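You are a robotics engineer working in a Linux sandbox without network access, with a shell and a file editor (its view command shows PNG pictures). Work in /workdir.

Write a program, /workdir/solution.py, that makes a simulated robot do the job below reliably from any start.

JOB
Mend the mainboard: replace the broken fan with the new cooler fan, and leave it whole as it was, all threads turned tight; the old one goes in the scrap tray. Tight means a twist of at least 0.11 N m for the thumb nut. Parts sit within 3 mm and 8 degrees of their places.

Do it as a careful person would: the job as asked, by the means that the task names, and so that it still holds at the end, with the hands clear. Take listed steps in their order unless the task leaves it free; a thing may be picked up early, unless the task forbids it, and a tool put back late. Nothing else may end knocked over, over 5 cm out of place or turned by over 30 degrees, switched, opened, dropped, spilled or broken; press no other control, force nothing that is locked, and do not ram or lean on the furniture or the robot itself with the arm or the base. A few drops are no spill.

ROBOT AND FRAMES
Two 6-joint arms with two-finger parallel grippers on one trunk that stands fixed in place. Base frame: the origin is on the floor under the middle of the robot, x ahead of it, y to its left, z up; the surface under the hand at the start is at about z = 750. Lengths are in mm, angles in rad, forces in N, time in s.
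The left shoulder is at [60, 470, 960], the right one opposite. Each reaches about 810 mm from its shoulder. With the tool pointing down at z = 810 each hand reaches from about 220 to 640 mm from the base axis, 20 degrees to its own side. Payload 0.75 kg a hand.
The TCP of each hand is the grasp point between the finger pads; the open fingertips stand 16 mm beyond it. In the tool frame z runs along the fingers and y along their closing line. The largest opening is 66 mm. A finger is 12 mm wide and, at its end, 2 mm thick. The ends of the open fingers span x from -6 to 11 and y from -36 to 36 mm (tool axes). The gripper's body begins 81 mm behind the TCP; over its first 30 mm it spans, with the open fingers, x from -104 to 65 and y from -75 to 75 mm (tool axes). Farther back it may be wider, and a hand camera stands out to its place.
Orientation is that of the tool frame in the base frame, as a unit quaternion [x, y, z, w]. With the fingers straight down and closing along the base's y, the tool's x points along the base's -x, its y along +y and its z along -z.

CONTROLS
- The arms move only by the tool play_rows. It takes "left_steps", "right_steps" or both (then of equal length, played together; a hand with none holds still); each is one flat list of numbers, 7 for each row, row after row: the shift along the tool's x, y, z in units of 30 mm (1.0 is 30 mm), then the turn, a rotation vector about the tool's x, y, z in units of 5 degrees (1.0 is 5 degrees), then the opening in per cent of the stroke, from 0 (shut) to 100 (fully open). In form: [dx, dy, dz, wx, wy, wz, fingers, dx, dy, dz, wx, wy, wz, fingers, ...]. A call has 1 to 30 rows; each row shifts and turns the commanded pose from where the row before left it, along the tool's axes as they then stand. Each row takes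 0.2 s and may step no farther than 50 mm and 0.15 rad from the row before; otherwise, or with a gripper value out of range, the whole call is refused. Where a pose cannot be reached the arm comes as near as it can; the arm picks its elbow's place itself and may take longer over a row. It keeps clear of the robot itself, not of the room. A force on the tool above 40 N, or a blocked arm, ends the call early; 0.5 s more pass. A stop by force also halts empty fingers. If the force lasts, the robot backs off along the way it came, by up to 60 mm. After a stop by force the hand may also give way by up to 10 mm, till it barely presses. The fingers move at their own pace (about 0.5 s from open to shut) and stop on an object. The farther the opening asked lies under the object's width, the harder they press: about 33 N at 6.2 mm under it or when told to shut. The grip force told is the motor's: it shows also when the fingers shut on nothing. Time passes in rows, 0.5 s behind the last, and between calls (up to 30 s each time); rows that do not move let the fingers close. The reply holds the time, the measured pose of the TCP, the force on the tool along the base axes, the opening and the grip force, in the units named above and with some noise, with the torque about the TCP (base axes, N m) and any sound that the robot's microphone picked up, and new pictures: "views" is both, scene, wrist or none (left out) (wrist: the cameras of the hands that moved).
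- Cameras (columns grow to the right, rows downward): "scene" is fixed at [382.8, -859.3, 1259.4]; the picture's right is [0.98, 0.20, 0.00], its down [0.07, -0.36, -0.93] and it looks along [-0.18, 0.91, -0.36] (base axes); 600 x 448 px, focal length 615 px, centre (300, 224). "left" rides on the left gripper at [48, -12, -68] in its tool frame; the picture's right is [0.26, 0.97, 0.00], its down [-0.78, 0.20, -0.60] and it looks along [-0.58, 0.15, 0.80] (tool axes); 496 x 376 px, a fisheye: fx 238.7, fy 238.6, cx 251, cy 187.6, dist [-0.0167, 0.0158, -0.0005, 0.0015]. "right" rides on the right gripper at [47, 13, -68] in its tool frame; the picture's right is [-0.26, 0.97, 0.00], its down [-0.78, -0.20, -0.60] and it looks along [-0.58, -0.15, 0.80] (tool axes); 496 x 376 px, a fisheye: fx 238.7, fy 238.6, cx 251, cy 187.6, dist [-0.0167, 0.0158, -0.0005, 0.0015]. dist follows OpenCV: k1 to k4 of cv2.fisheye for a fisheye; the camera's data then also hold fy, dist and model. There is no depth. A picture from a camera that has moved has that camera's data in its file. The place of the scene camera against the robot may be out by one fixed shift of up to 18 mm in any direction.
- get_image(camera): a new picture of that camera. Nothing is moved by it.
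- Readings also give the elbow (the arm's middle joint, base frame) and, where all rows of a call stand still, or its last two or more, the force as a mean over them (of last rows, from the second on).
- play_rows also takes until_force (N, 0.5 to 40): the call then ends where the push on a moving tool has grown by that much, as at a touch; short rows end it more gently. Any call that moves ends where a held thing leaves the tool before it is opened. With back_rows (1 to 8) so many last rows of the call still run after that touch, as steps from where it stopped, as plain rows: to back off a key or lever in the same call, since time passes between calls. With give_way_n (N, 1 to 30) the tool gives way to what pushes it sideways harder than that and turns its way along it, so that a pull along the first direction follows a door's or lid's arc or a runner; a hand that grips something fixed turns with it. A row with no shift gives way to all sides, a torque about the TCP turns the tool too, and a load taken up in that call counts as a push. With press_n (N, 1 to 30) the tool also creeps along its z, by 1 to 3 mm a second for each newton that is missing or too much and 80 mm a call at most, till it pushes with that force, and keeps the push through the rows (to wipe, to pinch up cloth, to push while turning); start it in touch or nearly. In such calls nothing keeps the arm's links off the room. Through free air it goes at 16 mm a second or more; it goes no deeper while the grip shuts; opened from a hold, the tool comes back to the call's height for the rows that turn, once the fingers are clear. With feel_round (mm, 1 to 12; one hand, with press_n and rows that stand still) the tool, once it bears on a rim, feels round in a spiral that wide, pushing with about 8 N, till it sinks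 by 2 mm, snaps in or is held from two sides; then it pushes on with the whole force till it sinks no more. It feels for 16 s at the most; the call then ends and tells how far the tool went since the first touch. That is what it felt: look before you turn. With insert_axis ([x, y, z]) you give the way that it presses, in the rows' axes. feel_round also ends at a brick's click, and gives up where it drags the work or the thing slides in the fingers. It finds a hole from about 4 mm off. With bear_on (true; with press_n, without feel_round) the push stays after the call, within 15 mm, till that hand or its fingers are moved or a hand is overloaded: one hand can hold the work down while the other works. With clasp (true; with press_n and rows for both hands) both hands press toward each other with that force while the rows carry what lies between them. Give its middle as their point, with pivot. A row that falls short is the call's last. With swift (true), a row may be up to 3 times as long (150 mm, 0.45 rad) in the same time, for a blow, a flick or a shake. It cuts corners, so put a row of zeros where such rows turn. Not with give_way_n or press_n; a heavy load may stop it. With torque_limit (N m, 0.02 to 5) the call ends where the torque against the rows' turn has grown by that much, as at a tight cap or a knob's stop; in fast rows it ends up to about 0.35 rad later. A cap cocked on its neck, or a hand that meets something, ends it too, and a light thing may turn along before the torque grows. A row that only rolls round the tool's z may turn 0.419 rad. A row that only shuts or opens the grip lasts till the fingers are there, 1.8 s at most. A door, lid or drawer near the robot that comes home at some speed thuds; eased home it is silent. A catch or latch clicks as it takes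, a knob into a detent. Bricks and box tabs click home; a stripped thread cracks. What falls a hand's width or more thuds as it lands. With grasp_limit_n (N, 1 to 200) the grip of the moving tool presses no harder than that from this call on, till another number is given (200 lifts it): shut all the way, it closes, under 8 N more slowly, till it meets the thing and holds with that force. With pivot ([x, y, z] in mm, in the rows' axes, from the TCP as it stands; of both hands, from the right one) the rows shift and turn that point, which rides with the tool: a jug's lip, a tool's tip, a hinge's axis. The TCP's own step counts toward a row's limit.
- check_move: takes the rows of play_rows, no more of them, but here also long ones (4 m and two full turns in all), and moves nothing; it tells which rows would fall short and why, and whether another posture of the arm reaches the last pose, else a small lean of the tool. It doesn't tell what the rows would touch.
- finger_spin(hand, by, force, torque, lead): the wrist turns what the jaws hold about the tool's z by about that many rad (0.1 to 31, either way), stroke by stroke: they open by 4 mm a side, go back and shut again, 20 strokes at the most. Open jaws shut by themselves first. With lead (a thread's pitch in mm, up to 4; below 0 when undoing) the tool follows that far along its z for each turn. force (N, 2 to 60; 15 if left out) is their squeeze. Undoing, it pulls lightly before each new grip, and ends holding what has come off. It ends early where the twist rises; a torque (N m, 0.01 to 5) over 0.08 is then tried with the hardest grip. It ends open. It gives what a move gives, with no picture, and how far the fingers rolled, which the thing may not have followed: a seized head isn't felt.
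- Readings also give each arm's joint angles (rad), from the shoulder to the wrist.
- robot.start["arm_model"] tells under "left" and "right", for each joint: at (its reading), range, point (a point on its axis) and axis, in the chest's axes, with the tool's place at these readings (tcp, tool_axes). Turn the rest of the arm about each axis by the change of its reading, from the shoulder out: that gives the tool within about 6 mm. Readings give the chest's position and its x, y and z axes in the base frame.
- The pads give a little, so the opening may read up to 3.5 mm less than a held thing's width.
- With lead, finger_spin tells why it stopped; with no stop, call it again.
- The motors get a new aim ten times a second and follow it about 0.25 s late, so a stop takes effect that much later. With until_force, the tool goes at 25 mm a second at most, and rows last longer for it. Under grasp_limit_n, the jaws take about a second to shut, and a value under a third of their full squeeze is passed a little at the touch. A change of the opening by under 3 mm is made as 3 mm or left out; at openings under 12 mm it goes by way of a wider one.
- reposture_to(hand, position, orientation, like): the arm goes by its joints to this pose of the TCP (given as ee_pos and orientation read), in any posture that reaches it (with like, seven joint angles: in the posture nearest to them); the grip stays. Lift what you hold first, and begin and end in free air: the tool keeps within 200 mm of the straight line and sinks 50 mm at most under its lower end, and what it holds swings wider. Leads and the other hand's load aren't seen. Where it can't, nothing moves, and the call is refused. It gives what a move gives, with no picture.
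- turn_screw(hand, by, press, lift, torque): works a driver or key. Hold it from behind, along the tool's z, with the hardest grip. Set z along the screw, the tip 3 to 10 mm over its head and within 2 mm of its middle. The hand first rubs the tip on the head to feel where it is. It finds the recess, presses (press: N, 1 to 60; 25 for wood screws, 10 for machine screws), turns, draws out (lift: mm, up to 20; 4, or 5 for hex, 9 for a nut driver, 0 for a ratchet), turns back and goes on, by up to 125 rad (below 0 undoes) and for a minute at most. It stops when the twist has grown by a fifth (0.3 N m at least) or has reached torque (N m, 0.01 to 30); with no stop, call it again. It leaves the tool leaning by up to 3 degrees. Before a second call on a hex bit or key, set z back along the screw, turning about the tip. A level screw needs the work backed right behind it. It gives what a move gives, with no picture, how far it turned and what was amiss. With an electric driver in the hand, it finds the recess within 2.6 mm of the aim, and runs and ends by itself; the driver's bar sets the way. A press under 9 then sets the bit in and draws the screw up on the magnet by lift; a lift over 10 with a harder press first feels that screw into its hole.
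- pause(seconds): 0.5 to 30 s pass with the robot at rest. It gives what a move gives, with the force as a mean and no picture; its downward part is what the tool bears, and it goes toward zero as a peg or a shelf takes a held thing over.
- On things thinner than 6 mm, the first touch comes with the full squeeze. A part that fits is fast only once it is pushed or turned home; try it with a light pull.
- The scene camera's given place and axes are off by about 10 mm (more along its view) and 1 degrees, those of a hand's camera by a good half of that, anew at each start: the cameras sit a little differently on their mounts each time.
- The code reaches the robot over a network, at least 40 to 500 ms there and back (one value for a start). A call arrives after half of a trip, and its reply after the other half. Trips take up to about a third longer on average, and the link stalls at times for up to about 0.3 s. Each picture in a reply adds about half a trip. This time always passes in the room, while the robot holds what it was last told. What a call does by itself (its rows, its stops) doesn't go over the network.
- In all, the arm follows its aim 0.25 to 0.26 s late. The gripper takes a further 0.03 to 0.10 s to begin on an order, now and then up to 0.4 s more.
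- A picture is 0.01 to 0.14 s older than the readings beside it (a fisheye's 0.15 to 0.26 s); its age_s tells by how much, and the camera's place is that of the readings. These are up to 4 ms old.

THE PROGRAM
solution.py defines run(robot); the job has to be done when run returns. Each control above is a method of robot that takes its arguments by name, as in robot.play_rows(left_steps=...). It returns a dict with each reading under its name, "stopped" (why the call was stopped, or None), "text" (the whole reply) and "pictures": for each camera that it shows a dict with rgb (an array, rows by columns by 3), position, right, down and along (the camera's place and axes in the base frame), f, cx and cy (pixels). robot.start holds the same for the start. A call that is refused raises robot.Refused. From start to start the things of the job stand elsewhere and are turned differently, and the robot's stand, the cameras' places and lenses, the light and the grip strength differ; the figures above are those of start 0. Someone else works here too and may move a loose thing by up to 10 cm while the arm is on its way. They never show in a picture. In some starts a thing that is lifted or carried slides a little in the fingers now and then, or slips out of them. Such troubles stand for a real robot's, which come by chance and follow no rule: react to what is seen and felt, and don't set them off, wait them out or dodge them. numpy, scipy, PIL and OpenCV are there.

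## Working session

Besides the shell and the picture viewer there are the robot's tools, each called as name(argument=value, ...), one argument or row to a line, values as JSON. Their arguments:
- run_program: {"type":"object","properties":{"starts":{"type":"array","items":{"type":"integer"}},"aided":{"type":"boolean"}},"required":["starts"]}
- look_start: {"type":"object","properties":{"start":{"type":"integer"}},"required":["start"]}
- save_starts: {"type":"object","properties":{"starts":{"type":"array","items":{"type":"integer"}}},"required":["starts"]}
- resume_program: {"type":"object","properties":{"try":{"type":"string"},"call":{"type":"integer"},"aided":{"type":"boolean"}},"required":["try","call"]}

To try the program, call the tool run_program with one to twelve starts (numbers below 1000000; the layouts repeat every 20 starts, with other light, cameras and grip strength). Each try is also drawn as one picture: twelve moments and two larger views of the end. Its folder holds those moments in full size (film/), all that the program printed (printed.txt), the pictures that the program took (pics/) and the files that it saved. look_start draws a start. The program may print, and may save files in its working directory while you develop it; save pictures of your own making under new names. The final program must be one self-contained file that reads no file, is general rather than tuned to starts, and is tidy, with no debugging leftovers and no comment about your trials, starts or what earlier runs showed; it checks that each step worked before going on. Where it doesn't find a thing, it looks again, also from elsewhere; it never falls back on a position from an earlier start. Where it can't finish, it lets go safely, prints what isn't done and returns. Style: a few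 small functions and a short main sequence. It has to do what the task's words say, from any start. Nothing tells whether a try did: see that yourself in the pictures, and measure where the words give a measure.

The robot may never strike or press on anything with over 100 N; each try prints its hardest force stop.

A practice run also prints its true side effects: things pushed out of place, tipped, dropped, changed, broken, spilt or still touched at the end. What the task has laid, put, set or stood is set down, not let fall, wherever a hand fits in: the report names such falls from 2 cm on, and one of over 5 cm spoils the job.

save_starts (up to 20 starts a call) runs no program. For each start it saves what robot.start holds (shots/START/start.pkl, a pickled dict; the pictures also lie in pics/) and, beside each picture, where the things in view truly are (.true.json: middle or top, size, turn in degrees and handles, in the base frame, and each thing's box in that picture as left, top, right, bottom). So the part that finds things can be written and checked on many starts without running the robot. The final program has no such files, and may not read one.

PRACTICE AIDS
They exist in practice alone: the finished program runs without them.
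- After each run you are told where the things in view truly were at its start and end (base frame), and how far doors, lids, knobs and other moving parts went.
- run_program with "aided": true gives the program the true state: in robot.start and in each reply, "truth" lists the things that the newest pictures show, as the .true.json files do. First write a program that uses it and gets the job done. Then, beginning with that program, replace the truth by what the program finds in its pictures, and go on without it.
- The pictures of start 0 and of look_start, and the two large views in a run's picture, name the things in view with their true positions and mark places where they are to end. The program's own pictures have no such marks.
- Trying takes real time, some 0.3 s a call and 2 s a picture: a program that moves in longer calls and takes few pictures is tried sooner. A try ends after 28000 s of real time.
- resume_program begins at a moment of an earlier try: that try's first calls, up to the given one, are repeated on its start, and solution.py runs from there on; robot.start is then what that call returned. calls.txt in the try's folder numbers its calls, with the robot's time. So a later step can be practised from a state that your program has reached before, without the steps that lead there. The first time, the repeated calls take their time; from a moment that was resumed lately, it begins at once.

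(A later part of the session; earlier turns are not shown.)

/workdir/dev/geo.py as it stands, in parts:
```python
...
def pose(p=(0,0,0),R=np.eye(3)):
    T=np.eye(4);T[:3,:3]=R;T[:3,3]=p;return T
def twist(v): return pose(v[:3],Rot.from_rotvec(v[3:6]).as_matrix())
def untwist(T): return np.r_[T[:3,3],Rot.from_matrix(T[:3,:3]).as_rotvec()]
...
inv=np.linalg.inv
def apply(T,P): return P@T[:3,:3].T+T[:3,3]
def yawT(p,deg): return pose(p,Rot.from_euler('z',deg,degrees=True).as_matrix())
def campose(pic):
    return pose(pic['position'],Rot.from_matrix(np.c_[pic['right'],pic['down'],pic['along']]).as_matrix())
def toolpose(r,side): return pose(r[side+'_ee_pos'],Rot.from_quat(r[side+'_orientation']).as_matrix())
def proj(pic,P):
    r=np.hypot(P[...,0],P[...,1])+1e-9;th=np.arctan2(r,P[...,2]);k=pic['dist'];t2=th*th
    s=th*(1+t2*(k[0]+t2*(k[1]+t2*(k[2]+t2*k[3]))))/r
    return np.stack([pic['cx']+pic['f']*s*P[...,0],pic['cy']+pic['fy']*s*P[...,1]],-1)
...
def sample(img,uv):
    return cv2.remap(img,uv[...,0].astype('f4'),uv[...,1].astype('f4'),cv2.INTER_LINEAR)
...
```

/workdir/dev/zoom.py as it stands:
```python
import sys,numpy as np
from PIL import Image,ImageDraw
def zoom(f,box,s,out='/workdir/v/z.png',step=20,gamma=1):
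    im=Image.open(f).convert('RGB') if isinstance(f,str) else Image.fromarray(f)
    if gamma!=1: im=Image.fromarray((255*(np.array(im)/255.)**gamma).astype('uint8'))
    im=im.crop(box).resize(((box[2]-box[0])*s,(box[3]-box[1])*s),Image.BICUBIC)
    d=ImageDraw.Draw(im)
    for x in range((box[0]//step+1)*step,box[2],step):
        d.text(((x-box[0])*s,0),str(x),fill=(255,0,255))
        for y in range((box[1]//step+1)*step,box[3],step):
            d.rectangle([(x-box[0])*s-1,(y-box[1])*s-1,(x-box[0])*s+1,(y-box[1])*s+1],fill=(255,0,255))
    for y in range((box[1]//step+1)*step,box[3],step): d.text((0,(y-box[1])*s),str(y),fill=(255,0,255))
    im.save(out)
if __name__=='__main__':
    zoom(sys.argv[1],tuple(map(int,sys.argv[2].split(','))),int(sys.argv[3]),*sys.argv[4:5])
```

```bash
cd /workdir; cat > dev/b2.py <<'EOF'
from geo import *
import json,sys
# prisms: name:(cx,cy,hx,hy,corner radius,z0,z1, mode)
M={
'nutA':(-20,20,9,9,9,853.6,865.6,'top'),'nutB':(20,-20,9,9,9,853.6,865.6,'top'),
'h1':(-20,-20,2.5,2.5,2.5,843.6,843.6,'top'),'h2':(20,20,2.5,2.5,2.5,843.6,843.6,'top'),
'mat':(0,0,95,100,0,756,758,'sil'),'pcb':(0,0,85,85,0,765.7,767.3,'sil'),
'c1':(-55,-35,8.7,8.8,0,767.3,769,'sil'),'c2':(-53.5,25.5,4.4,4.4,0,767.3,769,'sil'),'c3':(-53.2,53,6.9,6.9,0,767.3,769,'sil'),
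'bat':(-52.2,0,11,11,11,767.3,771,'top'),'atx':(-4,-78,26,5,0,767,780,'far'),
'pci':(-72.6,25,0,41,0,778,778,'line'),'ram1':(-5,-66,55,0,0,774,774,'line'),'ram2':(-5,-56,55,0,0,774,774,'line'),
'l1':(-67.5,-65.6,2.5,2.5,0,767,779,'far'),'l2':(-67.5,-55.6,2.5,2.5,0,767,779,'far'),'l3':(55,-65.6,2.5,2.5,0,767,779,'far'),'l4':(55,-55.6,2.5,2.5,0,767,779,'far'),
'io1':(74,-56,10.5,7,0,767,799,'top'),'io2':(70.5,-23,10.5,15,0,767,792,'top'),'io3':(74,10,11,9,0,767,797,'top'),'io4':(76.5,36,11,9,0,767,792,'top'),'io5':(75,58,11,8,0,767,783,'top'),
}
for i in range(6): M['cap%d'%i]=(-26.2+12.65*i,62.2,3.3,3.3,3.3,767,776,'far')
def outline(m,n):
    cx,cy,hx,hy,r,z0,z1,mode=m
    if mode=='line':
        t=np.linspace(-1,1,n[0]);P=np.c_[cx+hx*t,cy+hy*t];N=np.tile([1.,0] if hx==0 else [0,1.],(n[0],1))
    elif r>0:
        a=np.arange(n[0])*2*np.pi/n[0];N=np.c_[np.cos(a),np.sin(a)];P=[cx,cy]+hx*N
    else:
        P=[];N=[]
        for s in (1,-1):
            t=np.linspace(-1,1,n[1]+2)[1:-1];P+=[np.c_[cx+s*hx+0*t,cy+hy*t]];N+=[np.tile([s,0.],(len(t),1))]
            t=np.linspace(-1,1,n[0]+2)[1:-1];P+=[np.c_[cx+hx*t,cy+s*hy+0*t]];N+=[np.tile([0.,s],(len(t),1))]
        P=np.vstack(P);N=np.vstack(N)
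    return P,N
CNT={k:((max(8,int(m[2]*2.5)),0) if m[4]>0 else (20,0) if m[7]=='line' else (max(1,int(m[2]/2.5)),max(1,int(m[3]/2.5)))) for k,m in M.items()}
def points(M,eye,front=None):
    Ps=[];Ns=[];ok=[];ids=[];fr=[]
    for i,(k,m) in enumerate(M.items()):
        P,N=outline(m,CNT[k]);f=((eye[:2]-P)*N).sum(1)>0
        Ps.append(np.c_[P,np.where(f&(m[7]=='sil'),m[5],m[6])]);Ns.append(np.c_[N,0*f]);ok.append(~(f&(m[7]=='far')));ids+=[i]*len(P)
    return np.vstack(Ps),np.vstack(Ns),np.hstack(ok),np.array(ids)
def hidden(P,eye,lo,hi):
    d=eye-P;a=(np.array(lo)-P)/d;b=(np.array(hi)-P)/d
    t0=np.minimum(a,b).max(1);t1=np.maximum(a,b).min(1);return (t0<t1)&(t0>0)
def measure(pic,C,M,rng):
    eye=C[:3,3];P,N,ok,ids=points(M,eye)
    low=P[:,2]<845
    ok&=~(low&(hidden(P,eye,(-31,-31,770),(31,31,798))|hidden(P,eye,(-26,-26,798),(26,26,843))|hidden(P,eye,(-30,10,844),(-10,30,866))|hidden(P,eye,(10,-30,844),(30,-10,866))))
    ok&=~((P[:,2]<770)&hidden(P,eye,(60,-65,770),(88,68,795)))&~((P[:,2]<770)&hidden(P,eye,(-31,-84,770),(23,-72,781)))
    Ci=inv(C);uv=proj(pic,apply(Ci,P));t=proj(pic,apply(Ci,P+.1*np.cross(N,[0,0,1])))-uv;t/=np.linalg.norm(t,axis=1)[:,None]
    n=np.c_[-t[:,1],t[:,0]];n*=np.sign(((proj(pic,apply(Ci,P+.1*N))-uv)*n).sum(1))[:,None]
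    ok&=(np.hypot(uv[:,0]-250,uv[:,1]-188)<240)&(uv[:,1]>4)&(uv[:,1]<370)
    ok&=sample(pic['mask'],uv[:,None])[:,0]==0
    s=np.arange(-rng-2,rng+2.01,.25)
    prof=sum(sample(pic['img'],uv[:,None]+s[None,:,None]*n[:,None]+k*t[:,None]) for k in (-1,0,1))/3
    from scipy.ndimage import gaussian_filter1d as g1
    e=np.linalg.norm(g1(prof,2.5,axis=1,order=1),axis=2)*4
    line=np.array([m[7]=='line' for m in M.values()])[ids]
    e[line]=np.maximum(0,-g1(prof[line][...,0],4,axis=1,order=2))*30
    pk=(e[:,1:-1]>e[:,2:])&(e[:,1:-1]>=e[:,:-2])&(abs(s[1:-1])<=rng)
    sc=pk*e[:,1:-1]*np.exp(-.5*(s[1:-1]/rng)**2);j=sc.argmax(1)+1;i=np.arange(len(j))
    a,b,c=e[i,j-1],e[i,j],e[i,j+1];d=s[j]+.25*.5*(a-c)/(a-2*b+c-1e-9)
    ok&=sc.max(1)>3
    lum=g1(prof.sum(2),2.5,axis=1,order=1)[i,j];pol=np.sign(lum)*~line
    return dict(ok=ok,uv=uv+d[:,None]*n,n=n,P=P,ids=ids,pol=pol,eye=eye.copy(),d=d)
def fit(pic,C,M,rs=(6,4,3,2,1.5)):
    for rng in rs:
        m=measure(pic,C,M,rng);k=m['ok']
        f=lambda x:((proj(pic,apply(inv(C@twist(x)),m['P'][k]))-m['uv'][k])*m['n'][k]).sum(1)
        s=least_squares(f,np.zeros(6),loss='cauchy',f_scale=rng/4,x_scale=[1,1,1,.01,.01,.01]);C=C@twist(s.x)
    return C,(abs(s.fun)<.5).sum(),k.sum()
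def draw(pic,C,M,s=3):
    m=measure(pic,C,M,1.5);im=cv2.resize(pic['rgb'],None,fx=s,fy=s,interpolation=cv2.INTER_CUBIC)
    for u,o in zip(proj(pic,apply(inv(C),m['P'])),m['ok']):
        cv2.circle(im,tuple(np.round((u+.5)*s-.5).astype(int).tolist()),1,(255,0,255) if o else (0,255,255),-1)
    return im[...,::-1]
def load(run):
    L=pickle.load(open(run+'/log.pkl','rb'));V=[r for t,p,R,r in L if 'right' in r['pictures']][:22]
    mx=np.max([r['pictures']['right']['rgb'].max(2) for r in V],0)
    mask=cv2.dilate(cv2.morphologyEx((cv2.blur(mx,(3,3))<95).astype('u1'),cv2.MORPH_OPEN,np.ones((3,3))),np.ones((7,7)))
    for r in V:
        p=r['pictures']['right'];p['img']=p['rgb'].astype('f4');p['mask']=mask
    return V
if __name__=='__main__':
    V=load('../runs/003_start8');B=yawT([322,-256,0],-17)
    Ca,Cb=pickle.load(open('b1.pkl','rb'))
    Cs={}
    ref={11:Ca,13:Cb}
    rs=np.random.default_rng(0)
    for i in list(range(11,22))+list(range(10,-1,-1)):
        pic=V[i]['pictures']['right'];C0=inv(B)@campose(pic)
        if i in ref:C=ref[i]
        else:
            j=min(Cs,key=lambda j:np.linalg.norm(untwist(inv(inv(B)@campose(V[j]['pictures']['right']))@C0)*[1,1,1,100,100,100]))
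            Cj=inv(B)@campose(V[j]['pictures']['right'])
            Tj=inv(B)@toolpose(V[j],'right');Ti=inv(B)@toolpose(V[i],'right');X=inv(Tj)@Cj;Tt=Cs[j]@inv(X)
            C=pose(Ti[:3,3]+Tt[:3,3]-Tj[:3,3],Tt[:3,:3]@Tj[:3,:3].T@Ti[:3,:3])@X
        best=fit(pic,C,M)
        for t in range(25):
            if best[1]>.6*best[2] and t>1:break
            r=fit(pic,C@twist(rs.normal(size=6)*[3,3,3,.02,.02,.02]),M,(10,6,4,3,2,1.5))
            if r[1]>best[1]:best=r
        C=Cs[i]=best[0];print(i,best[1:],C[:3,3]-C0[:3,3],np.degrees(Rot.from_matrix(C[:3,:3]@C0[:3,:3].T).as_rotvec()))
    pickle.dump(Cs,open('b2.pkl','wb'))
    cv2.imwrite('../v/z.png',np.vstack([np.hstack([draw(V[i]['pictures']['right'],Cs[i],M,2)[:560,200:900] for i in r]) for r in ((3,6),(9,17))]))
EOF
cd dev; time python3 b2.py
```

```text
11 (np.int64(376), np.int64(439)) [-7.72  1.45 -9.05] [-5.54 -5.77  4.17]
12 (np.int64(176), np.int64(270)) [ 4.24 -5.52  5.55] [-3.98 -5.51  4.69]
13 (np.int64(352), np.int64(396)) [-0.56  6.37  4.35] [-2.83 -7.22  4.44]
14 (np.int64(237), np.int64(310)) [2.08 1.61 3.49] [-3.68 -4.97  5.58]
15 (np.int64(283), np.int64(349)) [2.18 0.88 3.85] [-4.15 -5.6   4.49]
16 (np.int64(319), np.int64(373)) [1.8  7.5  6.59] [-3.68 -5.71  4.36]
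17 (np.int64(273), np.int64(345)) [0.92 8.29 6.95] [-4.46 -5.28  4.38]
18 (np.int64(168), np.int64(247)) [ 0.96  5.68 12.23] [-1.79 -5.43  5.65]
19 (np.int64(314), np.int64(373)) [-1.71  1.22 -0.89] [-3.48 -6.38  4.46]
20 (np.int64(258), np.int64(324)) [-5.27  6.42 -5.21] [-4.1  -6.2   4.34]
21 (np.int64(138), np.int64(206)) [-11.    -5.24  -8.  ] [-4.48 -6.87  4.59]
10 (np.int64(179), np.int64(270)) [-12.37   1.25  -5.97] [-5.6  -8.9   3.86]
9 (np.int64(160), np.int64(263)) [-17.53   6.27  -5.85] [ -3.58 -10.07   4.85]
8 (np.int64(175), np.int64(266)) [-15.33  -1.43  -6.68] [-5.13 -9.58  4.14]
7 (np.int64(156), np.int64(244)) [-7.98  4.49 11.73] [-7.06 -4.1   4.98]
6 (np.int64(141), np.int64(232)) [-22.59 -11.47  -0.23] [ -4.05 -11.39   5.48]
5 (np.int64(201), np.int64(231)) [-4.03  1.9  -5.52] [-4.33 -5.91  4.88]
4 (np.int64(265), np.int64(324)) [-6.33  4.49 -6.42] [-3.44 -6.78  4.13]
3 (np.int64(202), np.int64(288)) [-5.4  -8.49 -8.15] [-2.38 -7.23  4.96]
2 (np.int64(159), np.int64(260)) [ -3.63 -18.28   3.71] [-1.8  -6.33  4.69]
1 (np.int64(169), np.int64(257)) [-26.98  -2.85   8.03] [-3.73 -6.88  3.99]
0 (np.int64(183), np.int64(297)) [-42.04  -7.2    8.44] [ -1.42 -10.67   3.  ]
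real	0m10.268s
user	0m9.528s
sys	0m0.328s
```

View /workdir/v/z.png

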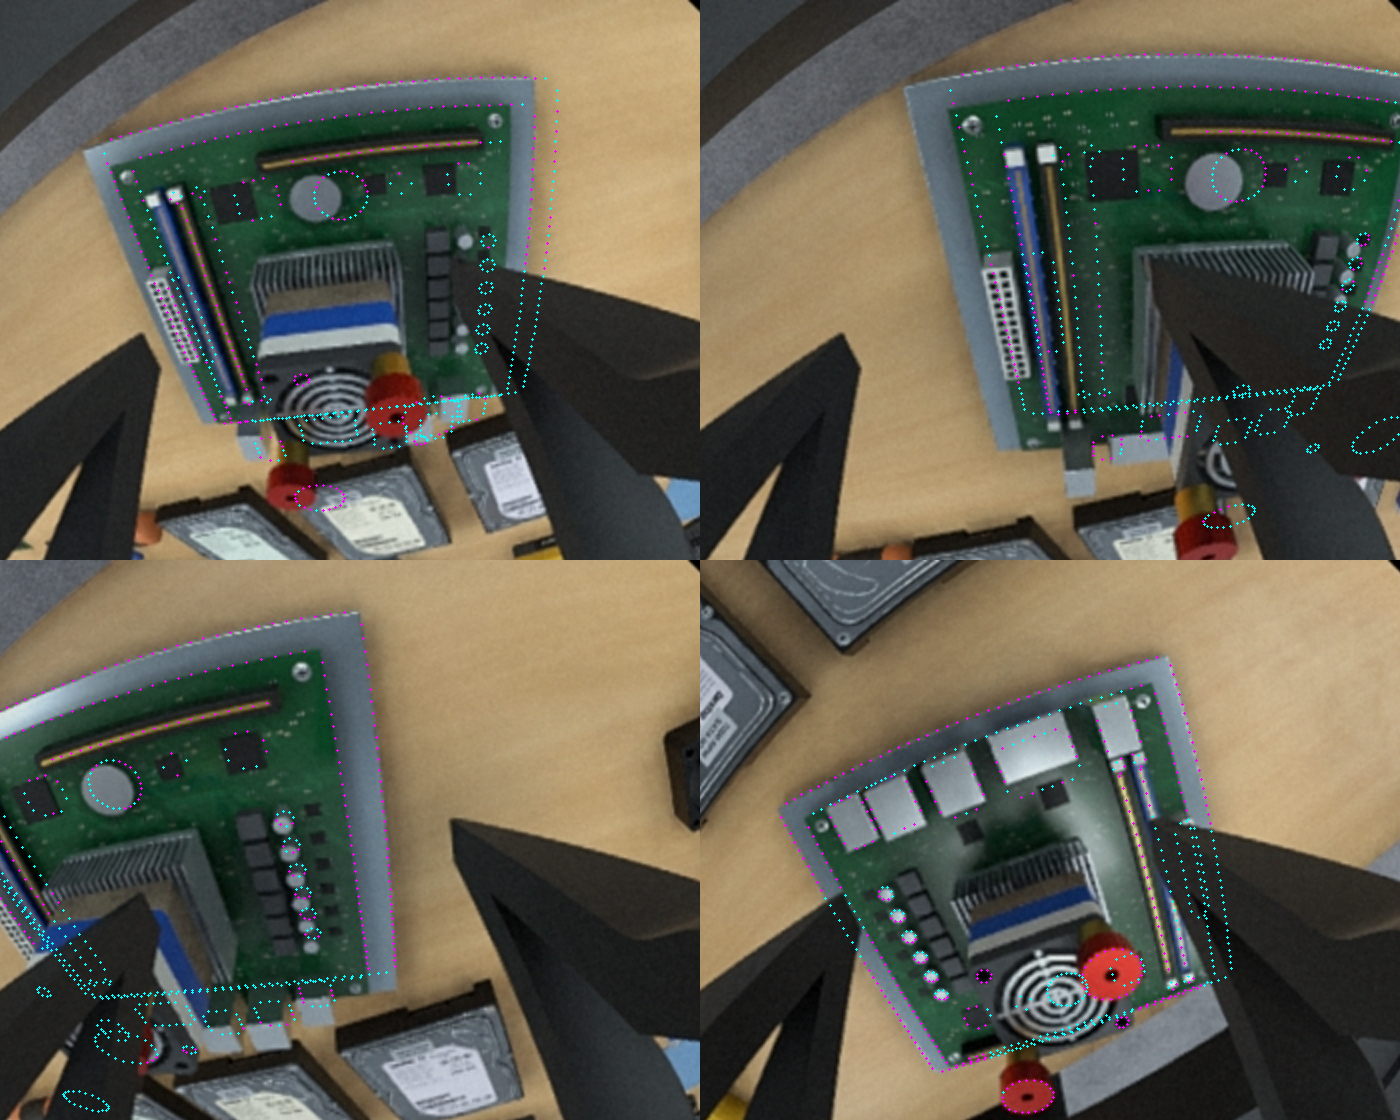

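```bash
cd /workdir/dev; cat > b3.py <<'EOF'
from b2 import *
from scipy.sparse import lil_matrix
def free_params(M):
    F=[]
    for k,m in M.items():
        if k in('nutA','nutB'):continue
        if k in('h1','h2'):F+=[(k,(2,3,4))];continue
        if k=='mat':F+=[(k,(0,)),(k,(1,)),(k,(2,)),(k,(3,)),(k,(5,)),(k,(6,))];continue
        if m[7]=='line':F+=[(k,(0 if m[2]==0 else 1,)),(k,(6,))];continue
        F+=[(k,(0,)),(k,(1,)),(k,(6,))]+([(k,(2,3,4))] if m[4]>0 else [(k,(2,)),(k,(3,))])+([(k,(5,))] if m[7]=='sil' else [])
    return F
def bundle(views,M,rng,intr=True,prior=.05):
    # views: list of (pic,C,group)
    F=free_params(M);ms=[measure(p,C,M,rng) for p,C,g in views];nv=len(views);ng=1+max(g for p,C,g in views)
    def model(x):
        D={k:list(m) for k,m in M.items()}
        for (k,js),v in zip(F,x):
            for j in js:D[k][j]+=v
        return D
    def res(i,P,xv,xi):
        p,C,g=views[i];m=ms[i];k=m['ok'];q=dict(p);q['f']=p['f']+xi[0];q['fy']=p['fy']+xi[0];q['cx']=p['cx']+xi[1];q['cy']=p['cy']+xi[2];q['dist']=p['dist']+[xi[3]*.01,0,0,0]
        return ((proj(q,apply(inv(C@twist(xv*[1,1,1,.01,.01,.01])),P[k]))-m['uv'][k])*m['n'][k]).sum(1)+xi[4]*m['pol'][k]
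    nf=len(F);x=np.zeros(nf+6*nv+5*ng)
    P0=[points(M,m['eye'])[0] for m in ms]
    dP=[[ (points(model(np.eye(nf)[j]*1e-3),m['eye'])[0]-P0[i])/1e-3 for j in range(nf)] for i,m in enumerate(ms)]
    dP=[np.clip(np.array(d),-2,2) for d in dP]
    for it in range(12):
        H=np.zeros((len(x),)*2);b=np.zeros(len(x));rr=[]
        for i,(p,C,g) in enumerate(views):
            idx=np.r_[np.arange(nf),nf+6*i+np.arange(6),nf+6*nv+5*g+np.arange(5)]
            f=lambda y:res(i,P0[i]+np.tensordot(y[:nf],dP[i],1),y[nf:nf+6],y[nf+6:])
            y=x[idx];r=f(y);J=np.stack([(f(y+1e-3*e)-r)/1e-3 for e in np.eye(len(y))],1)
            w=1/(1+(r/(rng/6))**2);H[np.ix_(idx,idx)]+=J.T@(w[:,None]*J);b[idx]+=J.T@(w*r);rr+=[r]
        pr=np.r_[np.full(nf,prior),np.full(6*nv,1e-4),np.tile([1e-3]*4+[1e-3] if intr else [1e6]*4+[1e-3],ng)]
        x-=np.linalg.solve(H+np.diag(pr),b+pr*x)
    print('intr',x[nf+6*nv:].reshape(-1,5),'sd',np.sqrt(np.diag(inv(H+np.diag(pr))))[nf+6*nv:][:5]*.3,'med',np.median(abs(np.hstack(rr))))
    for g in range(ng):
        xi=x[nf+6*nv+5*g:][:5]
        for p,C,gg in views:
            if gg==g:p['f']+=xi[0];p['fy']+=xi[0];p['cx']+=xi[1];p['cy']+=xi[2];p['dist']=p['dist']+[xi[3]*.01,0,0,0]
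    return model(x[:nf]),[(p,C@twist(x[nf+6*i:][:6]*[1,1,1,.01,.01,.01]),g) for i,(p,C,g) in enumerate(views)]
if __name__=='__main__':
    V=load('../runs/003_start8');B=yawT([322,-256,0],-17);Cs=pickle.load(open('b2.pkl','rb'))
    good=[11,13,14,15,16,17,19,20,4,5]
    views=[(V[i]['pictures']['right'],Cs[i],0) for i in good]
    print({k:views[0][0][k] for k in('f','fy','cx','cy','dist')})
    for rng in (3,3,2,2,1.5): M,views=bundle(views,M,rng)
    print({k:views[0][0][k] for k in('f','fy','cx','cy','dist')})
    for k,m in M.items():print(k,np.array(m[:7]))
    for i,(p,C,g) in zip(good,views):
        C0=inv(B)@campose(p);print(i,fit(p,C,M,(1.5,))[1:],C[:3,3]-C0[:3,3],np.degrees(Rot.from_matrix(C[:3,:3]@C0[:3,:3].T).as_rotvec()))
    pickle.dump((M,{i:v[1] for i,v in zip(good,views)}),open('b3.pkl','wb'))
EOF
time python3 b3.py
```

```text
{'f': 238.7, 'fy': 238.6, 'cx': 251.0, 'cy': 187.6, 'dist': array([-0.02,  0.02, -0.  ,  0.  ])}
intr [[-0.26  0.72  0.86 -0.13 -0.14]] sd [0.35 0.33 0.4  0.06 0.01] med 0.11547038602791687
intr [[ 0.27 -0.16  0.16 -0.06 -0.15]] sd [0.35 0.33 0.4  0.06 0.01] med 0.1129033671529237
intr [[ 0.01 -0.06  0.11  0.04 -0.14]] sd [0.37 0.34 0.42 0.06 0.01] med 0.10649691529951091
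intr [[-0.04  0.   -0.03 -0.   -0.14]] sd [0.37 0.34 0.42 0.06 0.01] med 0.10637980065081995
intr [[ 0.07 -0.03  0.08  0.02 -0.13]] sd [0.38 0.36 0.43 0.06 0.01] med 0.103871737834769
{'f': np.float64(238.7471628259437), 'fy': np.float64(238.6471628259437), 'cx': np.float64(251.46850130664563), 'cy': np.float64(188.77087959911367), 'dist': array([-0.02,  0.02, -0.  ,  0.  ])}
nutA [-20.   20.    9.    9.    9.  853.6 865.6]
nutB [ 20.  -20.    9.    9.    9.  853.6 865.6]
h1 [-20.   -20.     2.61   2.61   2.61 843.6  843.6 ]
h2 [ 20.    20.     2.49   2.49   2.49 843.6  843.6 ]
mat [  0.29   0.12  94.13  99.43   0.   763.56 758.64]
pcb [  0.04   0.09  84.68  84.7    0.   766.71 767.86]
c1 [-54.7  -34.82   8.99   9.03   0.   767.67 769.67]
c2 [-53.28  25.36   4.47   4.54   0.   767.76 769.97]
c3 [-52.87  52.84   7.01   7.14   0.   767.69 769.34]
bat [-51.74  -0.03  10.47  10.47  10.47 767.3  772.17]
atx [ -3.87 -77.55  26.44   5.74   0.   767.   777.67]
pci [-71.97  25.     0.    41.     0.   778.   779.02]
ram1 [ -5.   -65.62  55.     0.     0.   774.   774.27]
ram2 [ -5.   -55.7   55.     0.     0.   774.   774.35]
l1 [-67.35 -65.7    2.35   2.66   0.   767.   777.98]
l2 [-67.37 -55.76   2.37   2.66   0.   767.   778.11]
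l3 [ 55.47 -65.55   2.31   2.58   0.   767.   778.5 ]
l4 [ 55.46 -55.74   2.37   2.6    0.   767.   778.36]
io1 [ 74.49 -55.73  10.95   6.84   0.   767.   797.98]
io2 [ 71.1  -23.52  10.5   15.36   0.   767.   787.54]
io3 [ 74.63   9.93  10.96   8.88   0.   767.   795.84]
io4 [ 74.73  34.82  10.95   8.83   0.   767.   795.58]
io5 [ 74.58  57.79  11.     7.86   0.   767.   783.8 ]
cap0 [-25.95  61.77   3.09   3.09   3.09 767.   776.98]
cap1 [-13.47  61.72   3.24   3.24   3.24 767.   776.56]
cap2 [ -0.99  61.74   3.23   3.23   3.23 767.   776.61]
cap3 [ 11.54  61.77   3.16   3.16   3.16 767.   776.75]
cap4 [ 23.93  61.79   3.18   3.18   3.18 767.   776.78]
cap5 [ 36.35  61.77   3.12   3.12   3.12 767.   776.97]
11 (np.int64(392), np.int64(438)) [-7.88  1.42 -9.88] [-5.5  -6.17  4.24]
13 (np.int64(349), np.int64(396)) [-0.75  5.99  3.49] [-2.42 -7.23  4.5 ]
14 (np.int64(273), np.int64(318)) [1.9  1.76 2.72] [-3.19 -5.04  5.64]
15 (np.int64(306), np.int64(348)) [1.88 1.22 2.72] [-3.74 -5.65  4.53]
16 (np.int64(347), np.int64(376)) [1.56 7.39 6.09] [-3.6  -5.44  4.41]
17 (np.int64(318), np.int64(360)) [0.18 7.98 6.39] [-4.35 -5.01  4.39]
19 (np.int64(346), np.int64(382)) [-1.46  1.25 -1.53] [-3.15 -6.52  4.54]
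20 (np.int64(308), np.int64(334)) [-5.53  6.38 -5.79] [-4.38 -6.55  4.45]
4 (np.int64(306), np.int64(327)) [-6.4   4.16 -7.  ] [-3.43 -7.19  4.33]
5 (np.int64(211), np.int64(240)) [-3.77  2.01 -5.95] [-4.25 -6.21  4.94]
real	0m24.583s
user	0m34.333s
sys	0m0.263s
```

```bash
cd /workdir/dev; python3 -c "
from geo import *
L=pickle.load(open('../runs/003_start8/log.pkl','rb'))
V=[r for t,p,R,r in L if t=='g']
ims=[]
for r in [V[0],V[1],V[3],V[5]]:
    p=r['pictures']['right'];X=inv(toolpose(r,'right'))@campose(p);w=r['right_gripper_width']/2
    im=cv2.resize((255*(p['rgb']/255.)**.6).astype('u1'),None,fx=3,fy=3,interpolation=cv2.INTER_CUBIC)
    for s in (1,-1):
        for x in (-6,0,6):
            for z in (16,8,0,-8):
                u=proj(p,apply(inv(X),np.array([x,s*w,z])));cv2.circle(im,tuple(((u+.5)*3).astype(int).tolist()),2,(255,0,255) if s>0 else (0,255,255),-1)
    ims.append(im[300:900,380:1180,::-1]);print(X[:3].round(4))
cv2.imwrite('../v/z.png',np.vstack([np.hstack(ims[:2]),np.hstack(ims[2:])]))
" | head -3; cd ..; python3 dev/zoom.py runs/003_start8/pics/061_left.png 130,160,300,340 5 v/y.png
```

```text
[[ -0.26  -0.78  -0.58  46.72]
 [  0.97  -0.2   -0.15  12.43]
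 [  0.    -0.6    0.8  -67.8 ]]
```

View /workdir/v/z.png

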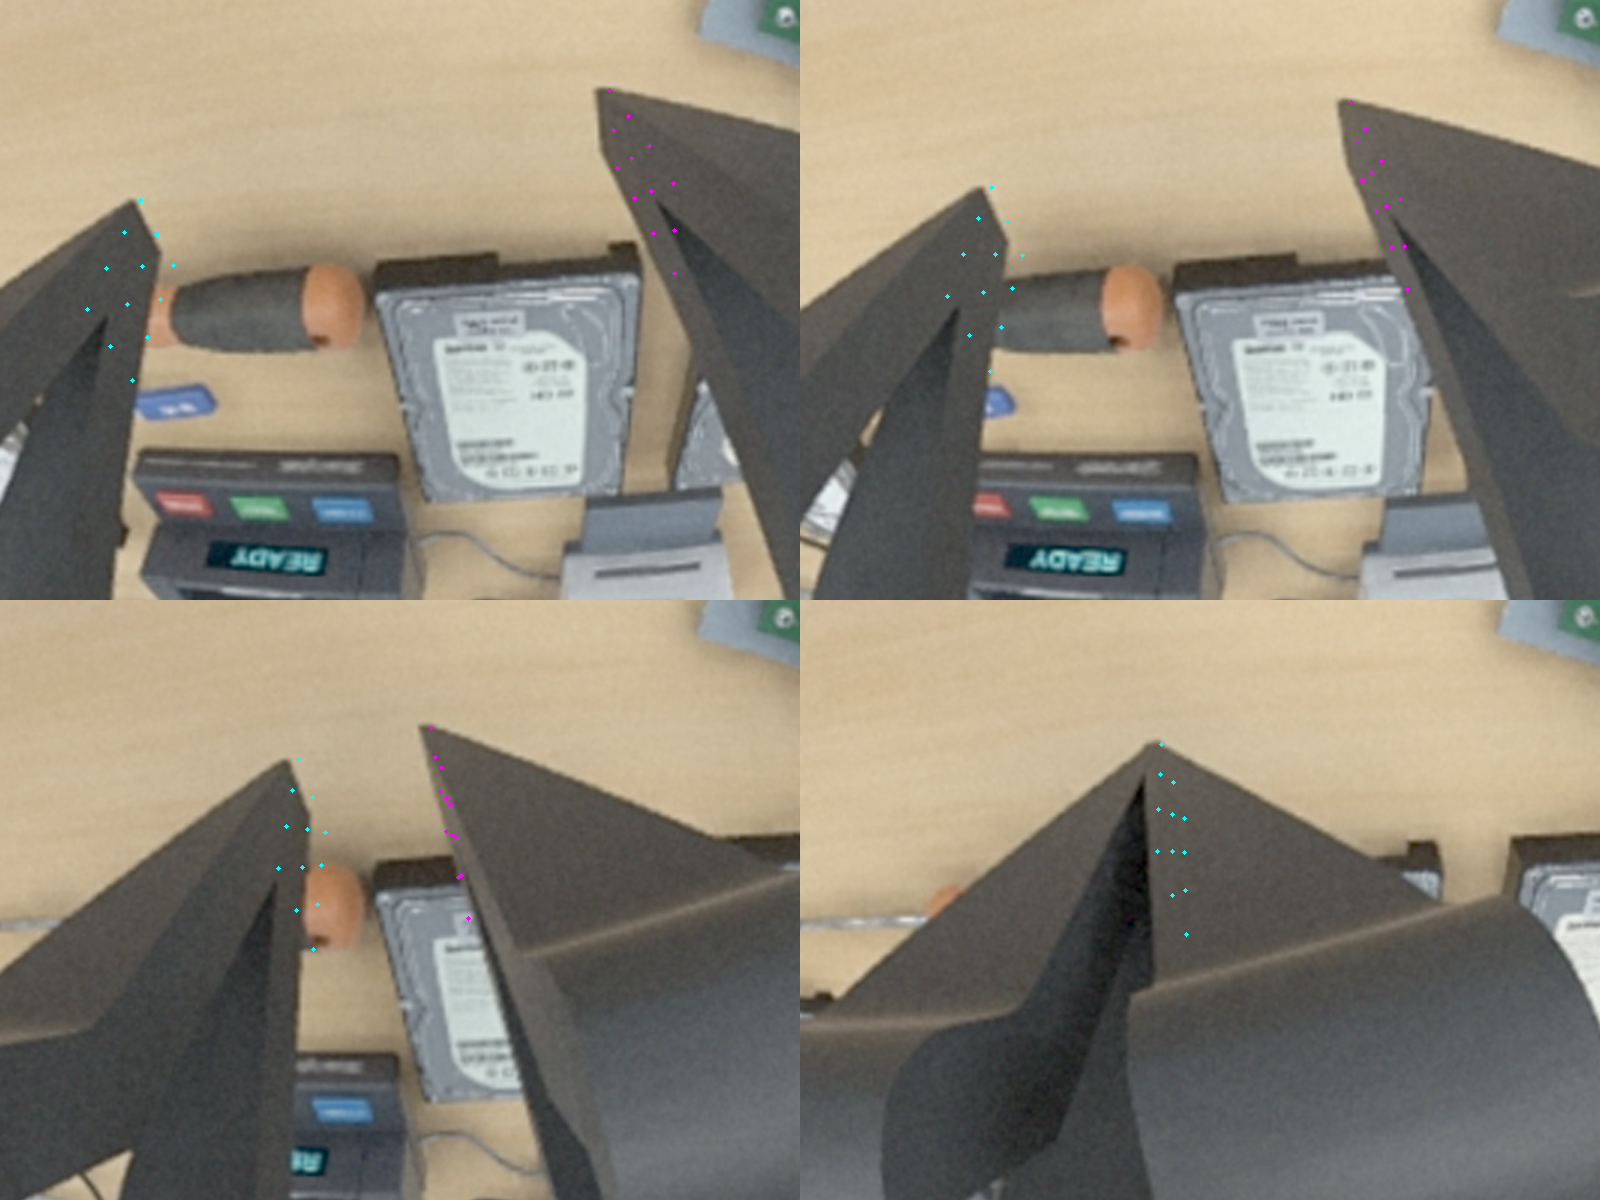

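View /workdir/v/y.png

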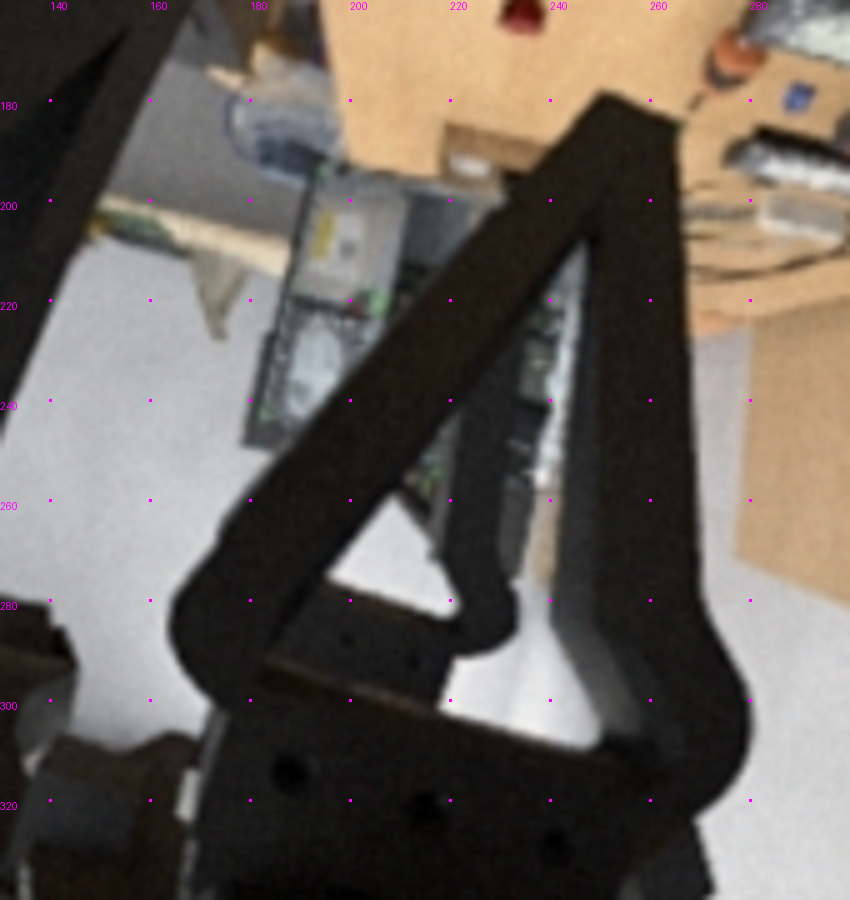

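```bash
cd /workdir/dev; cat > vis.py <<'EOF'
import cv2
import numpy as np
from scipy.ndimage import gaussian_filter1d
from scipy.spatial.transform import Rotation
inv = np.linalg.inv
def pose(p=(0, 0, 0), turn=(0, 0, 0)):
    T = np.eye(4)
    T[:3, :3], T[:3, 3] = Rotation.from_rotvec(turn).as_matrix(), p
    return T
def coords(T):
    return np.r_[T[:3, 3], Rotation.from_matrix(T[:3, :3]).as_rotvec()]
def apply(T, points):
    return np.asarray(points, float) @ T[:3, :3].T + T[:3, 3]
def project(pic, P):
    r = np.hypot(P[..., 0], P[..., 1]) + 1e-9
    a = np.arctan2(r, P[..., 2])
    s = a * np.polyval([*pic["dist"][::-1], 1], a * a) / r
    return np.stack([pic["cx"] + pic["f"] * s * P[..., 0], pic["cy"] + pic["fy"] * s * P[..., 1]], -1)
def sample(image, uv):
    return cv2.remap(image, uv[..., 0].astype("f4"), uv[..., 1].astype("f4"), cv2.INTER_LINEAR)

def prism(x, y, hx, hy, r, foot, top, tint, step=2.5):
    """rows: x, y, nx, ny, foot, top, tint(3), ridge"""
    rows = []
    for k in range(4):
        n = np.array([np.cos(k * np.pi / 2), np.sin(k * np.pi / 2)]); t = np.array([-n[1], n[0]])
        out, half = abs(n) @ (hx, hy), abs(t) @ (hx, hy) - r
        m = round(2 * half / step)
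        for s in np.linspace(-half, half, m + 2)[1:-1]:
            rows.append([*(out * n + s * t), *n])
        m = max(2, round(r * 1.6 / step)) if r else 0
        for a in (np.arange(m) + .5) * np.pi / 2 / max(m,1):
            d = np.cos(a) * n + np.sin(a) * t
            rows.append([*((out - r) * n + half * t + r * d), *d])
    rows = np.array(rows) + (x, y, 0, 0)
    return np.c_[rows, np.tile([foot, top, *(np.array(tint) / np.linalg.norm(tint)), 0], (len(rows), 1))]
def stripe(a,b,z,tint,n=20):
    a,b=np.array(a,float),np.array(b,float);t=(b-a)/np.linalg.norm(b-a)
    return np.c_[np.linspace(a,b,n),np.tile([-t[1],t[0],z,z,*(np.array(tint) / np.linalg.norm(tint)),1],(n,1))]
def outline(shape, eye):
    front = ((eye[:2] - shape[:, :2]) * shape[:, 2:4]).sum(1) > 0
    P = np.c_[shape[:, :2], np.where(front, shape[:, 4], shape[:, 5])]
    ok = ~np.isnan(P[:, 2])
    return P[ok], np.c_[-shape[:, 3], shape[:, 2], 0 * front][ok], shape[ok, 6:9], shape[ok, 9]>0
def find_edges(pic, T, P, D, tint, ridge, reach, hidden):
    uv = project(pic, apply(T, P))
    t = project(pic, apply(T, P + .1 * D)) - uv
    t /= np.linalg.norm(t, axis=1, keepdims=True)
    n = np.c_[-t[:, 1], t[:, 0]]
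    s = np.arange(-reach - 3, reach + 3.1, .5)
    line = uv[:, None] + s[:, None] * n[:, None]
    profile = (sum(sample(pic["img"], line + k * t[:, None]) for k in (-1, 0, 1)) * tint[:, None]).sum(2) / 3
    e = np.where(ridge[:, None], -6 * gaussian_filter1d(profile, 2, order=2), -2 * gaussian_filter1d(profile, 1.4, order=1))
    peak = (e > np.roll(e, 1, 1)) & (e >= np.roll(e, -1, 1)) & (abs(s) <= reach)
    score = peak * e * np.exp(-.5 * (s / reach) ** 2)
    i, j = np.arange(len(P)), score.argmax(1)
    a, b, c = e[i, j - 1], e[i, j], e[i, j + 1]
    shift = s[j] + .25 * (a - c) / np.minimum(a - 2 * b + c, -1e-6)
    shown = sample(hidden, uv[:, None])[:, 0] == 0
    shown &= (uv>3).all(1)&(uv<(492,372)).all(1)&(np.hypot(*(uv-(248,188)).T)<242)
    return uv + shift[:, None] * n, n, shown, shown & (score[i, j] > 2.5)
def align(pic, T0, model, sigma, reaches, hidden):
    """T0: object in camera."""
    x = np.zeros(6)
    at = lambda x: T0 @ pose(x[:3], x[3:])
    h = np.array([.05] * 3 + [5e-4] * 3)
    for reach in reaches:
        P, D, tint, ridge = model(inv(at(x))[:3, 3])
        uv, n, shown, ok = find_edges(pic, at(x), P, D, tint, ridge, reach, hidden)
        miss = lambda x: ((project(pic, apply(at(x), P[ok])) - uv[ok]) * n[ok]).sum(1)
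        J = np.stack([(miss(x + d) - miss(x - d)) for d in np.diag(h)], 1) / (2 * h)
        r0, x0 = miss(x), x.copy()
        for k in np.geomspace(reach/1.5, reach / 5, 6):
            r = r0 + J @ (x - x0)
            w = 1 / (1 + (r / k) ** 2) ** 2 / (reach / 3) ** 2
            H = J.T @ (w[:, None] * J) + np.diag(1 / np.square(sigma))
            x = x - np.linalg.solve(H, J.T @ (w * r) + x / np.square(sigma))
    good=np.zeros(len(P),bool);good[ok]=abs(miss(x)) < .7
    pic['dbg']=(project(pic, apply(at(x), P)),shown,good,H)
    return at(x), good.sum() / max(shown.sum(), 30)
def cover(pic, mask, T, P, grow=2):
    hull = cv2.convexHull(project(pic, apply(T, P)).round().astype("i4"))
    cv2.fillConvexPoly(mask, hull, 255)
    cv2.polylines(mask, [hull], True, 255, 2*grow+1)
def corners(shape):
    return np.vstack([np.c_[shape[:,:2],shape[:,4]],np.c_[shape[:,:2],shape[:,5]]])
def draw(pic,s=2,im=None):
    if im is None: im=cv2.resize(pic['rgb'],None,fx=s,fy=s,interpolation=cv2.INTER_CUBIC)
    for u,a,b in zip(*pic['dbg'][:3]):
        if abs(u).max()<2000: cv2.circle(im,tuple(np.round((u+.5)*s-.5).astype(int).tolist()),1,(255,0,255) if b else (255,255,0) if a else (0,255,255),-1)
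    return im
nan=np.nan
BRIGHT=(1,.5,1);GOLD=(1,.7,-.3)
def board_parts():
    L={'mat':(0,0,94.6,99.7,0,nan,8,(-1,0,1)),'pcb':(0,0,85,85,0,16.5,17.6,(-1,-.4,-1)),
    'c1':(-55,-35,9,9,0,17.6,19.4,(.5,-1,.3)),'c2':(-53.5,25.5,4.5,4.5,0,17.6,19.4,(.5,-1,.3)),'c3':(-53,53,7,7,0,17.6,19.4,(.5,-1,.3)),
    'bat':(-52,0,10.5,10.5,10.5,nan,22,BRIGHT),'atx':(-4,-78,26.4,5.5,0,nan,27.6,BRIGHT),
    'l1':(-67.6,-66,2.4,2.6,0,nan,28,BRIGHT),'l2':(-67.6,-56,2.4,2.6,0,nan,28,BRIGHT),'l3':(55.6,-66,2.4,2.6,0,nan,28,BRIGHT),'l4':(55.6,-56,2.4,2.6,0,nan,28,BRIGHT),
    'io1':(75,-56,11,7,0,47.6,47.6,BRIGHT),'io2':(71.4,-23.5,10.5,15.4,0,37.6,37.6,BRIGHT),'io3':(75,10,11,9,0,45.6,45.6,BRIGHT),'io4':(75,35,11,9,0,45.6,45.6,BRIGHT),'io5':(75,58,11,8,0,33.6,33.6,BRIGHT)}
    for i in range(6):L['cap%d'%i]=(-26+12.5*i,62,3.15,3.15,3.15,26.6,26.6,BRIGHT)
    return L
def make_board(L,S=((-72.3,29),(-66,24.2),(-56,24.2))):
    return np.vstack([prism(*m,step=5 if m[2]>50 else 3) for m in L.values()]+[stripe((S[0][0],-16),(S[0][0],66),S[0][1],GOLD),stripe((-60,S[1][0]),(50,S[1][0]),S[1][1],GOLD),stripe((-60,S[2][0]),(50,S[2][0]),S[2][1],GOLD)])
BOARD=make_board(board_parts())
RED=(1,-.7,-.5)
NUTS=np.vstack([prism(-20,20,9,9,9,103.6,115.6,RED,1.5),prism(20,-20,9,9,9,103.6,115.6,RED,1.5)])
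FINGER=np.array([(6,0,16),(-4,0,16),(6,2,16),(-4,2,16),(25,0,-38),(25,14,-38),(-25,0,-50),(32,0,-48),(32,18,-48),(-25,14,-50),(16,8,-11),(-14,0,-17)],float)
def finger_mask(pic,X,w):
    m=np.zeros(pic['rgb'].shape[:2],'u1')
    for s in (1,-1): cover(pic,m,inv(X),(FINGER+(0,w/2,0))*(1,s,1),3)
    return m
EOF
cat > t1.py <<'EOF'
from vis import *
import geo,pickle,sys,time
from geo import campose,toolpose,yawT,rays
def red_blobs(pic):
    I=cv2.GaussianBlur(pic['img'],(0,0),1);m=(I[...,0]>1.9*np.maximum(I[...,1],I[...,2]))&(I[...,0]>45)
    n,l,st,c=cv2.connectedComponentsWithStats(m.astype('u1'));o=np.argsort(-st[1:,4])+1
    return c[o],st[o,4]
def track(pic,X,w,C,sig,reaches,shape):
    m=finger_mask(pic,X,w);T=inv(C)
    if len(shape)>len(BOARD):
        pass
    m2=m.copy();cover(pic,m2,T,corners(prism(0,0,31,31,1,18,47.6,RED)));cover(pic,m2,T,corners(prism(0,0,25,25,3,47.6,93.6,RED)))
    for s in (1,-1):cover(pic,m2,T,corners(prism(-20*s,20*s,9,9,9,93,115.6,RED)))
    return align(pic,T,lambda e:outline(shape,e),sig,reaches,m2)
def load(run):
    L=pickle.load(open(run+'/log.pkl','rb'));V=[r for t,p,R,r in L if 'right' in r['pictures']][:22]
    for r in V:p=r['pictures']['right'];p['img']=p['rgb'].astype('f4')
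    return V
if __name__=='__main__':
  out={}
  for run,B in (('003_start8',yawT([322,-256,750],-17)),('003_start11',yawT([328,-119,750],9))):
    V=load('../runs/'+run);rs=np.random.default_rng(0);E=None;ims=[]
    for i,r in enumerate(V):
        pic=r['pictures']['right'];T=inv(B)@toolpose(r,'right');C0=inv(B)@campose(pic);X=inv(T)@C0
        best=(0,0);t0=time.time()
        for k in range(200 if E is None else 30):
            e=rs.normal(size=6)*[6,6,6,.08,.08,.05] if E is None else E+(k>0)*rs.normal(size=6)*[3,3,3,.02,.02,.01]
            C=pose(T[:3,3]+e[:3],e[3:])@pose(-T[:3,3])@C0
            a=track(pic,X,66,C,[15,15,15,.1,.1,.1],(14,10,7,5,3,2),BOARD)
            if a[1]>best[1]:best=a
            if best[1]>.7:break
        a=track(pic,X,66,inv(best[0]),[15,15,15,.1,.1,.1],(2,1.5,1.5),BOARD);C=inv(a[0]);Tt=C@inv(X);H=pic['dbg'][3]
        ims.append(draw(pic))
        E=np.r_[Tt[:3,3]-T[:3,3],coords(Tt@inv(T))[3:]]
        Tn,sn=align(pic,a[0],lambda e:outline(NUTS,e),[2,2,1e-3,1e-5,1e-5,1e-5],(3,2,1.5),finger_mask(pic,X,66))
        ims[-1]=draw(pic,im=ims[-1])
        print(i,k,'%.2f'%a[1],pic['dbg'][2].sum(),E[:3],np.degrees(E[3:]),'nuts',(C@Tn)[:2,3],'%.2f'%sn,'%.2f'%((time.time()-t0)/(k+1)))
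        out[run,i]=C
    cv2.imwrite('../v/%s.png'%('z' if '8' in run else 'y'),np.vstack([np.hstack([ims[i][:560,200:900] for i in r]) for r in ((2,6),(9,17))])[...,::-1])
  pickle.dump(out,open('t1.pkl','wb'))
EOF
python3 t1.py
```

```text
0 1 0.86 61 [6.16 1.97 0.68] [-4.23 -6.99  2.31] nuts [ 1.08 -0.13] 0.76 0.04
1 0 0.82 53 [3.98 2.21 0.78] [-3.91 -6.73  3.88] nuts [ 0.28 -0.17] 0.66 0.06
2 0 0.87 47 [3.64 3.07 0.12] [-3.07 -6.77  4.7 ] nuts [ 0.02 -0.09] 0.59 0.06
3 0 0.83 45 [ 4.62  3.77 -0.16] [-2.36 -6.98  4.83] nuts [-0.11 -0.37] 0.56 0.05
4 0 0.81 33 [ 1.72  5.02 -0.03] [-3.79 -7.06  4.18] nuts [-0.23  0.41] 0.52 0.05
5 0 0.82 30 [3.67 0.97 0.38] [-4.19 -5.97  4.89] nuts [0.39 0.57] 0.58 0.06
6 0 0.79 15 [3.22 2.26 0.24] [-2.94 -5.88  5.87] nuts [-0.58  0.04] 0.50 0.05
7 0 0.87 13 [5.68 1.84 0.55] [-3.41 -6.48  4.99] nuts [0.33 1.25] 0.43 0.05
8 0 0.85 10 [ 2.72  5.59 -0.46] [-2.74 -7.27  4.3 ] nuts [ 1.57 -1.  ] 0.33 0.05
9 0 0.85 0 [ 1.55  5.11 -0.51] [-2.49 -6.76  5.04] nuts [-0.  0.] 0.00 0.05
10 0 0.85 19 [ 3.35  5.51 -0.56] [-2.75 -7.46  4.05] nuts [ 1.5  -1.06] 0.63 0.05
11 4 0.83 66 [ 0.95 -5.2  -5.92] [-5.45 -6.01  4.24] nuts [ 0.04 -0.29] 0.82 0.04
12 0 0.78 55 [ 4.18 -1.1   0.92] [-3.37 -6.23  4.44] nuts [0.14 0.15] 0.69 0.06
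13 0 0.87 43 [8.98 3.52 5.66] [-2.76 -7.1   4.47] nuts [0.49 0.16] 0.61 0.06
14 0 0.76 42 [ 3.11 -1.74  1.71] [-3.59 -5.31  5.43] nuts [-0.35  0.07] 0.53 0.05
15 0 0.76 44 [ 5.13 -3.34  1.34] [-4.   -5.71  4.48] nuts [ 0.02 -0.09] 0.55 0.05
16 0 0.90 49 [ 8.32 -0.39  1.12] [-3.61 -5.48  4.42] nuts [0.44 0.08] 0.61 0.06
17 0 0.89 52 [ 5.88 -0.46  1.81] [-4.47 -5.33  4.37] nuts [-1.43  0.05] 0.65 0.05
18 12 0.84 56 [ 6.34 12.78 10.39] [-1.54 -5.75  5.45] nuts [ 0.56 -0.03] 0.70 0.03
19 2 0.84 47 [ 3.42 -0.15  1.05] [-3.47 -6.38  4.49] nuts [0.2 0.2] 0.69 0.04
20 0 0.77 54 [5.69 3.35 0.86] [-3.92 -6.08  4.35] nuts [ 0.62 -0.59] 0.68 0.06
21 0 0.80 53 [3.35 2.55 0.53] [-3.84 -6.54  4.45] nuts [0.12 0.  ] 0.66 0.06
0 0 0.91 59 [-3.29 -1.99  6.25] [-1.51  0.26  2.24] nuts [ 0.71 -0.17] 0.74 0.05
1 0 0.85 53 [-4.75 -1.85  6.24] [-1.52  0.05  2.61] nuts [ 0.24 -0.34] 0.66 0.05
2 0 0.84 48 [-4.66 -1.81  6.23] [-1.41 -0.12  2.83] nuts [ 0.   -0.18] 0.60 0.05
3 0 0.80 48 [-4.26 -2.18  6.39] [-1.23 -0.17  2.95] nuts [ 0.07 -0.53] 0.60 0.05
4 0 0.83 27 [-3.85 -1.29  6.68] [-1.61 -0.12  2.63] nuts [ 0.16 -0.11] 0.66 0.05
5 0 0.87 32 [-5.87 -1.28  5.94] [-1.4   0.35  2.84] nuts [-0.05  0.08] 0.55 0.05
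6 0 0.85 9 [-6.06 -1.35  6.05] [-1.27  0.28  3.17] nuts [1.32 1.36] 0.30 0.05
7 0 0.86 10 [-5.75 -1.58  5.43] [-1.38  0.17  2.98] nuts [0.7  1.08] 0.33 0.05
8 0 0.90 19 [-2.92 -1.09  6.84] [-1.59 -0.23  2.64] nuts [ 1.69 -0.97] 0.63 0.05
9 0 0.91 12 [-3.61 -1.07  6.83] [-1.65 -0.17  2.78] nuts [ 1.76 -1.27] 0.40 0.05
10 0 0.91 24 [-2.57 -1.33  6.93] [-1.53 -0.14  2.57] nuts [ 1.8  -1.05] 0.55 0.05
11 0 0.85 65 [-2.03 -1.68  9.26] [-0.59  0.27  2.37] nuts [ 0.21 -0.4 ] 0.81 0.06
12 0 0.81 60 [ -0.64 -12.2    7.04] [-1.85  0.81  2.69] nuts [0.19 0.  ] 0.75 0.05
13 0 0.87 52 [ 1.32 -7.68 12.44] [-2.09  1.14  1.83] nuts [0.34 0.11] 0.65 0.05
14 0 0.72 43 [ -2.79 -11.59   6.57] [-1.71  0.88  2.9 ] nuts [-0.39  0.22] 0.54 0.05
15 0 0.76 44 [ -2.41 -11.48   6.44] [-1.91  0.91  2.76] nuts [-0.27  0.14] 0.55 0.05
16 1 0.88 46 [10.33 -9.11  6.75] [-2.67  0.75  2.76] nuts [0.43 0.3 ] 0.57 0.04
17 0 0.85 53 [ 8.58 -9.05  6.16] [-2.61  0.55  2.67] nuts [-0.46  0.  ] 0.66 0.05
18 0 0.84 54 [ 8.68 -7.54 10.59] [-3.3   0.28  2.06] nuts [0.32 0.13] 0.68 0.05
19 0 0.82 43 [-4.23 -9.59  6.54] [-1.68  0.51  2.68] nuts [-0.06 -0.  ] 0.54 0.05
20 0 0.83 51 [0.88 2.66 6.07] [-1.72 -0.05  2.66] nuts [ 0.5  -0.33] 0.64 0.05
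21 0 0.84 48 [-4.93 -1.6   6.51] [-1.47  0.09  2.73] nuts [ 0.22 -0.24] 0.60 0.05
```

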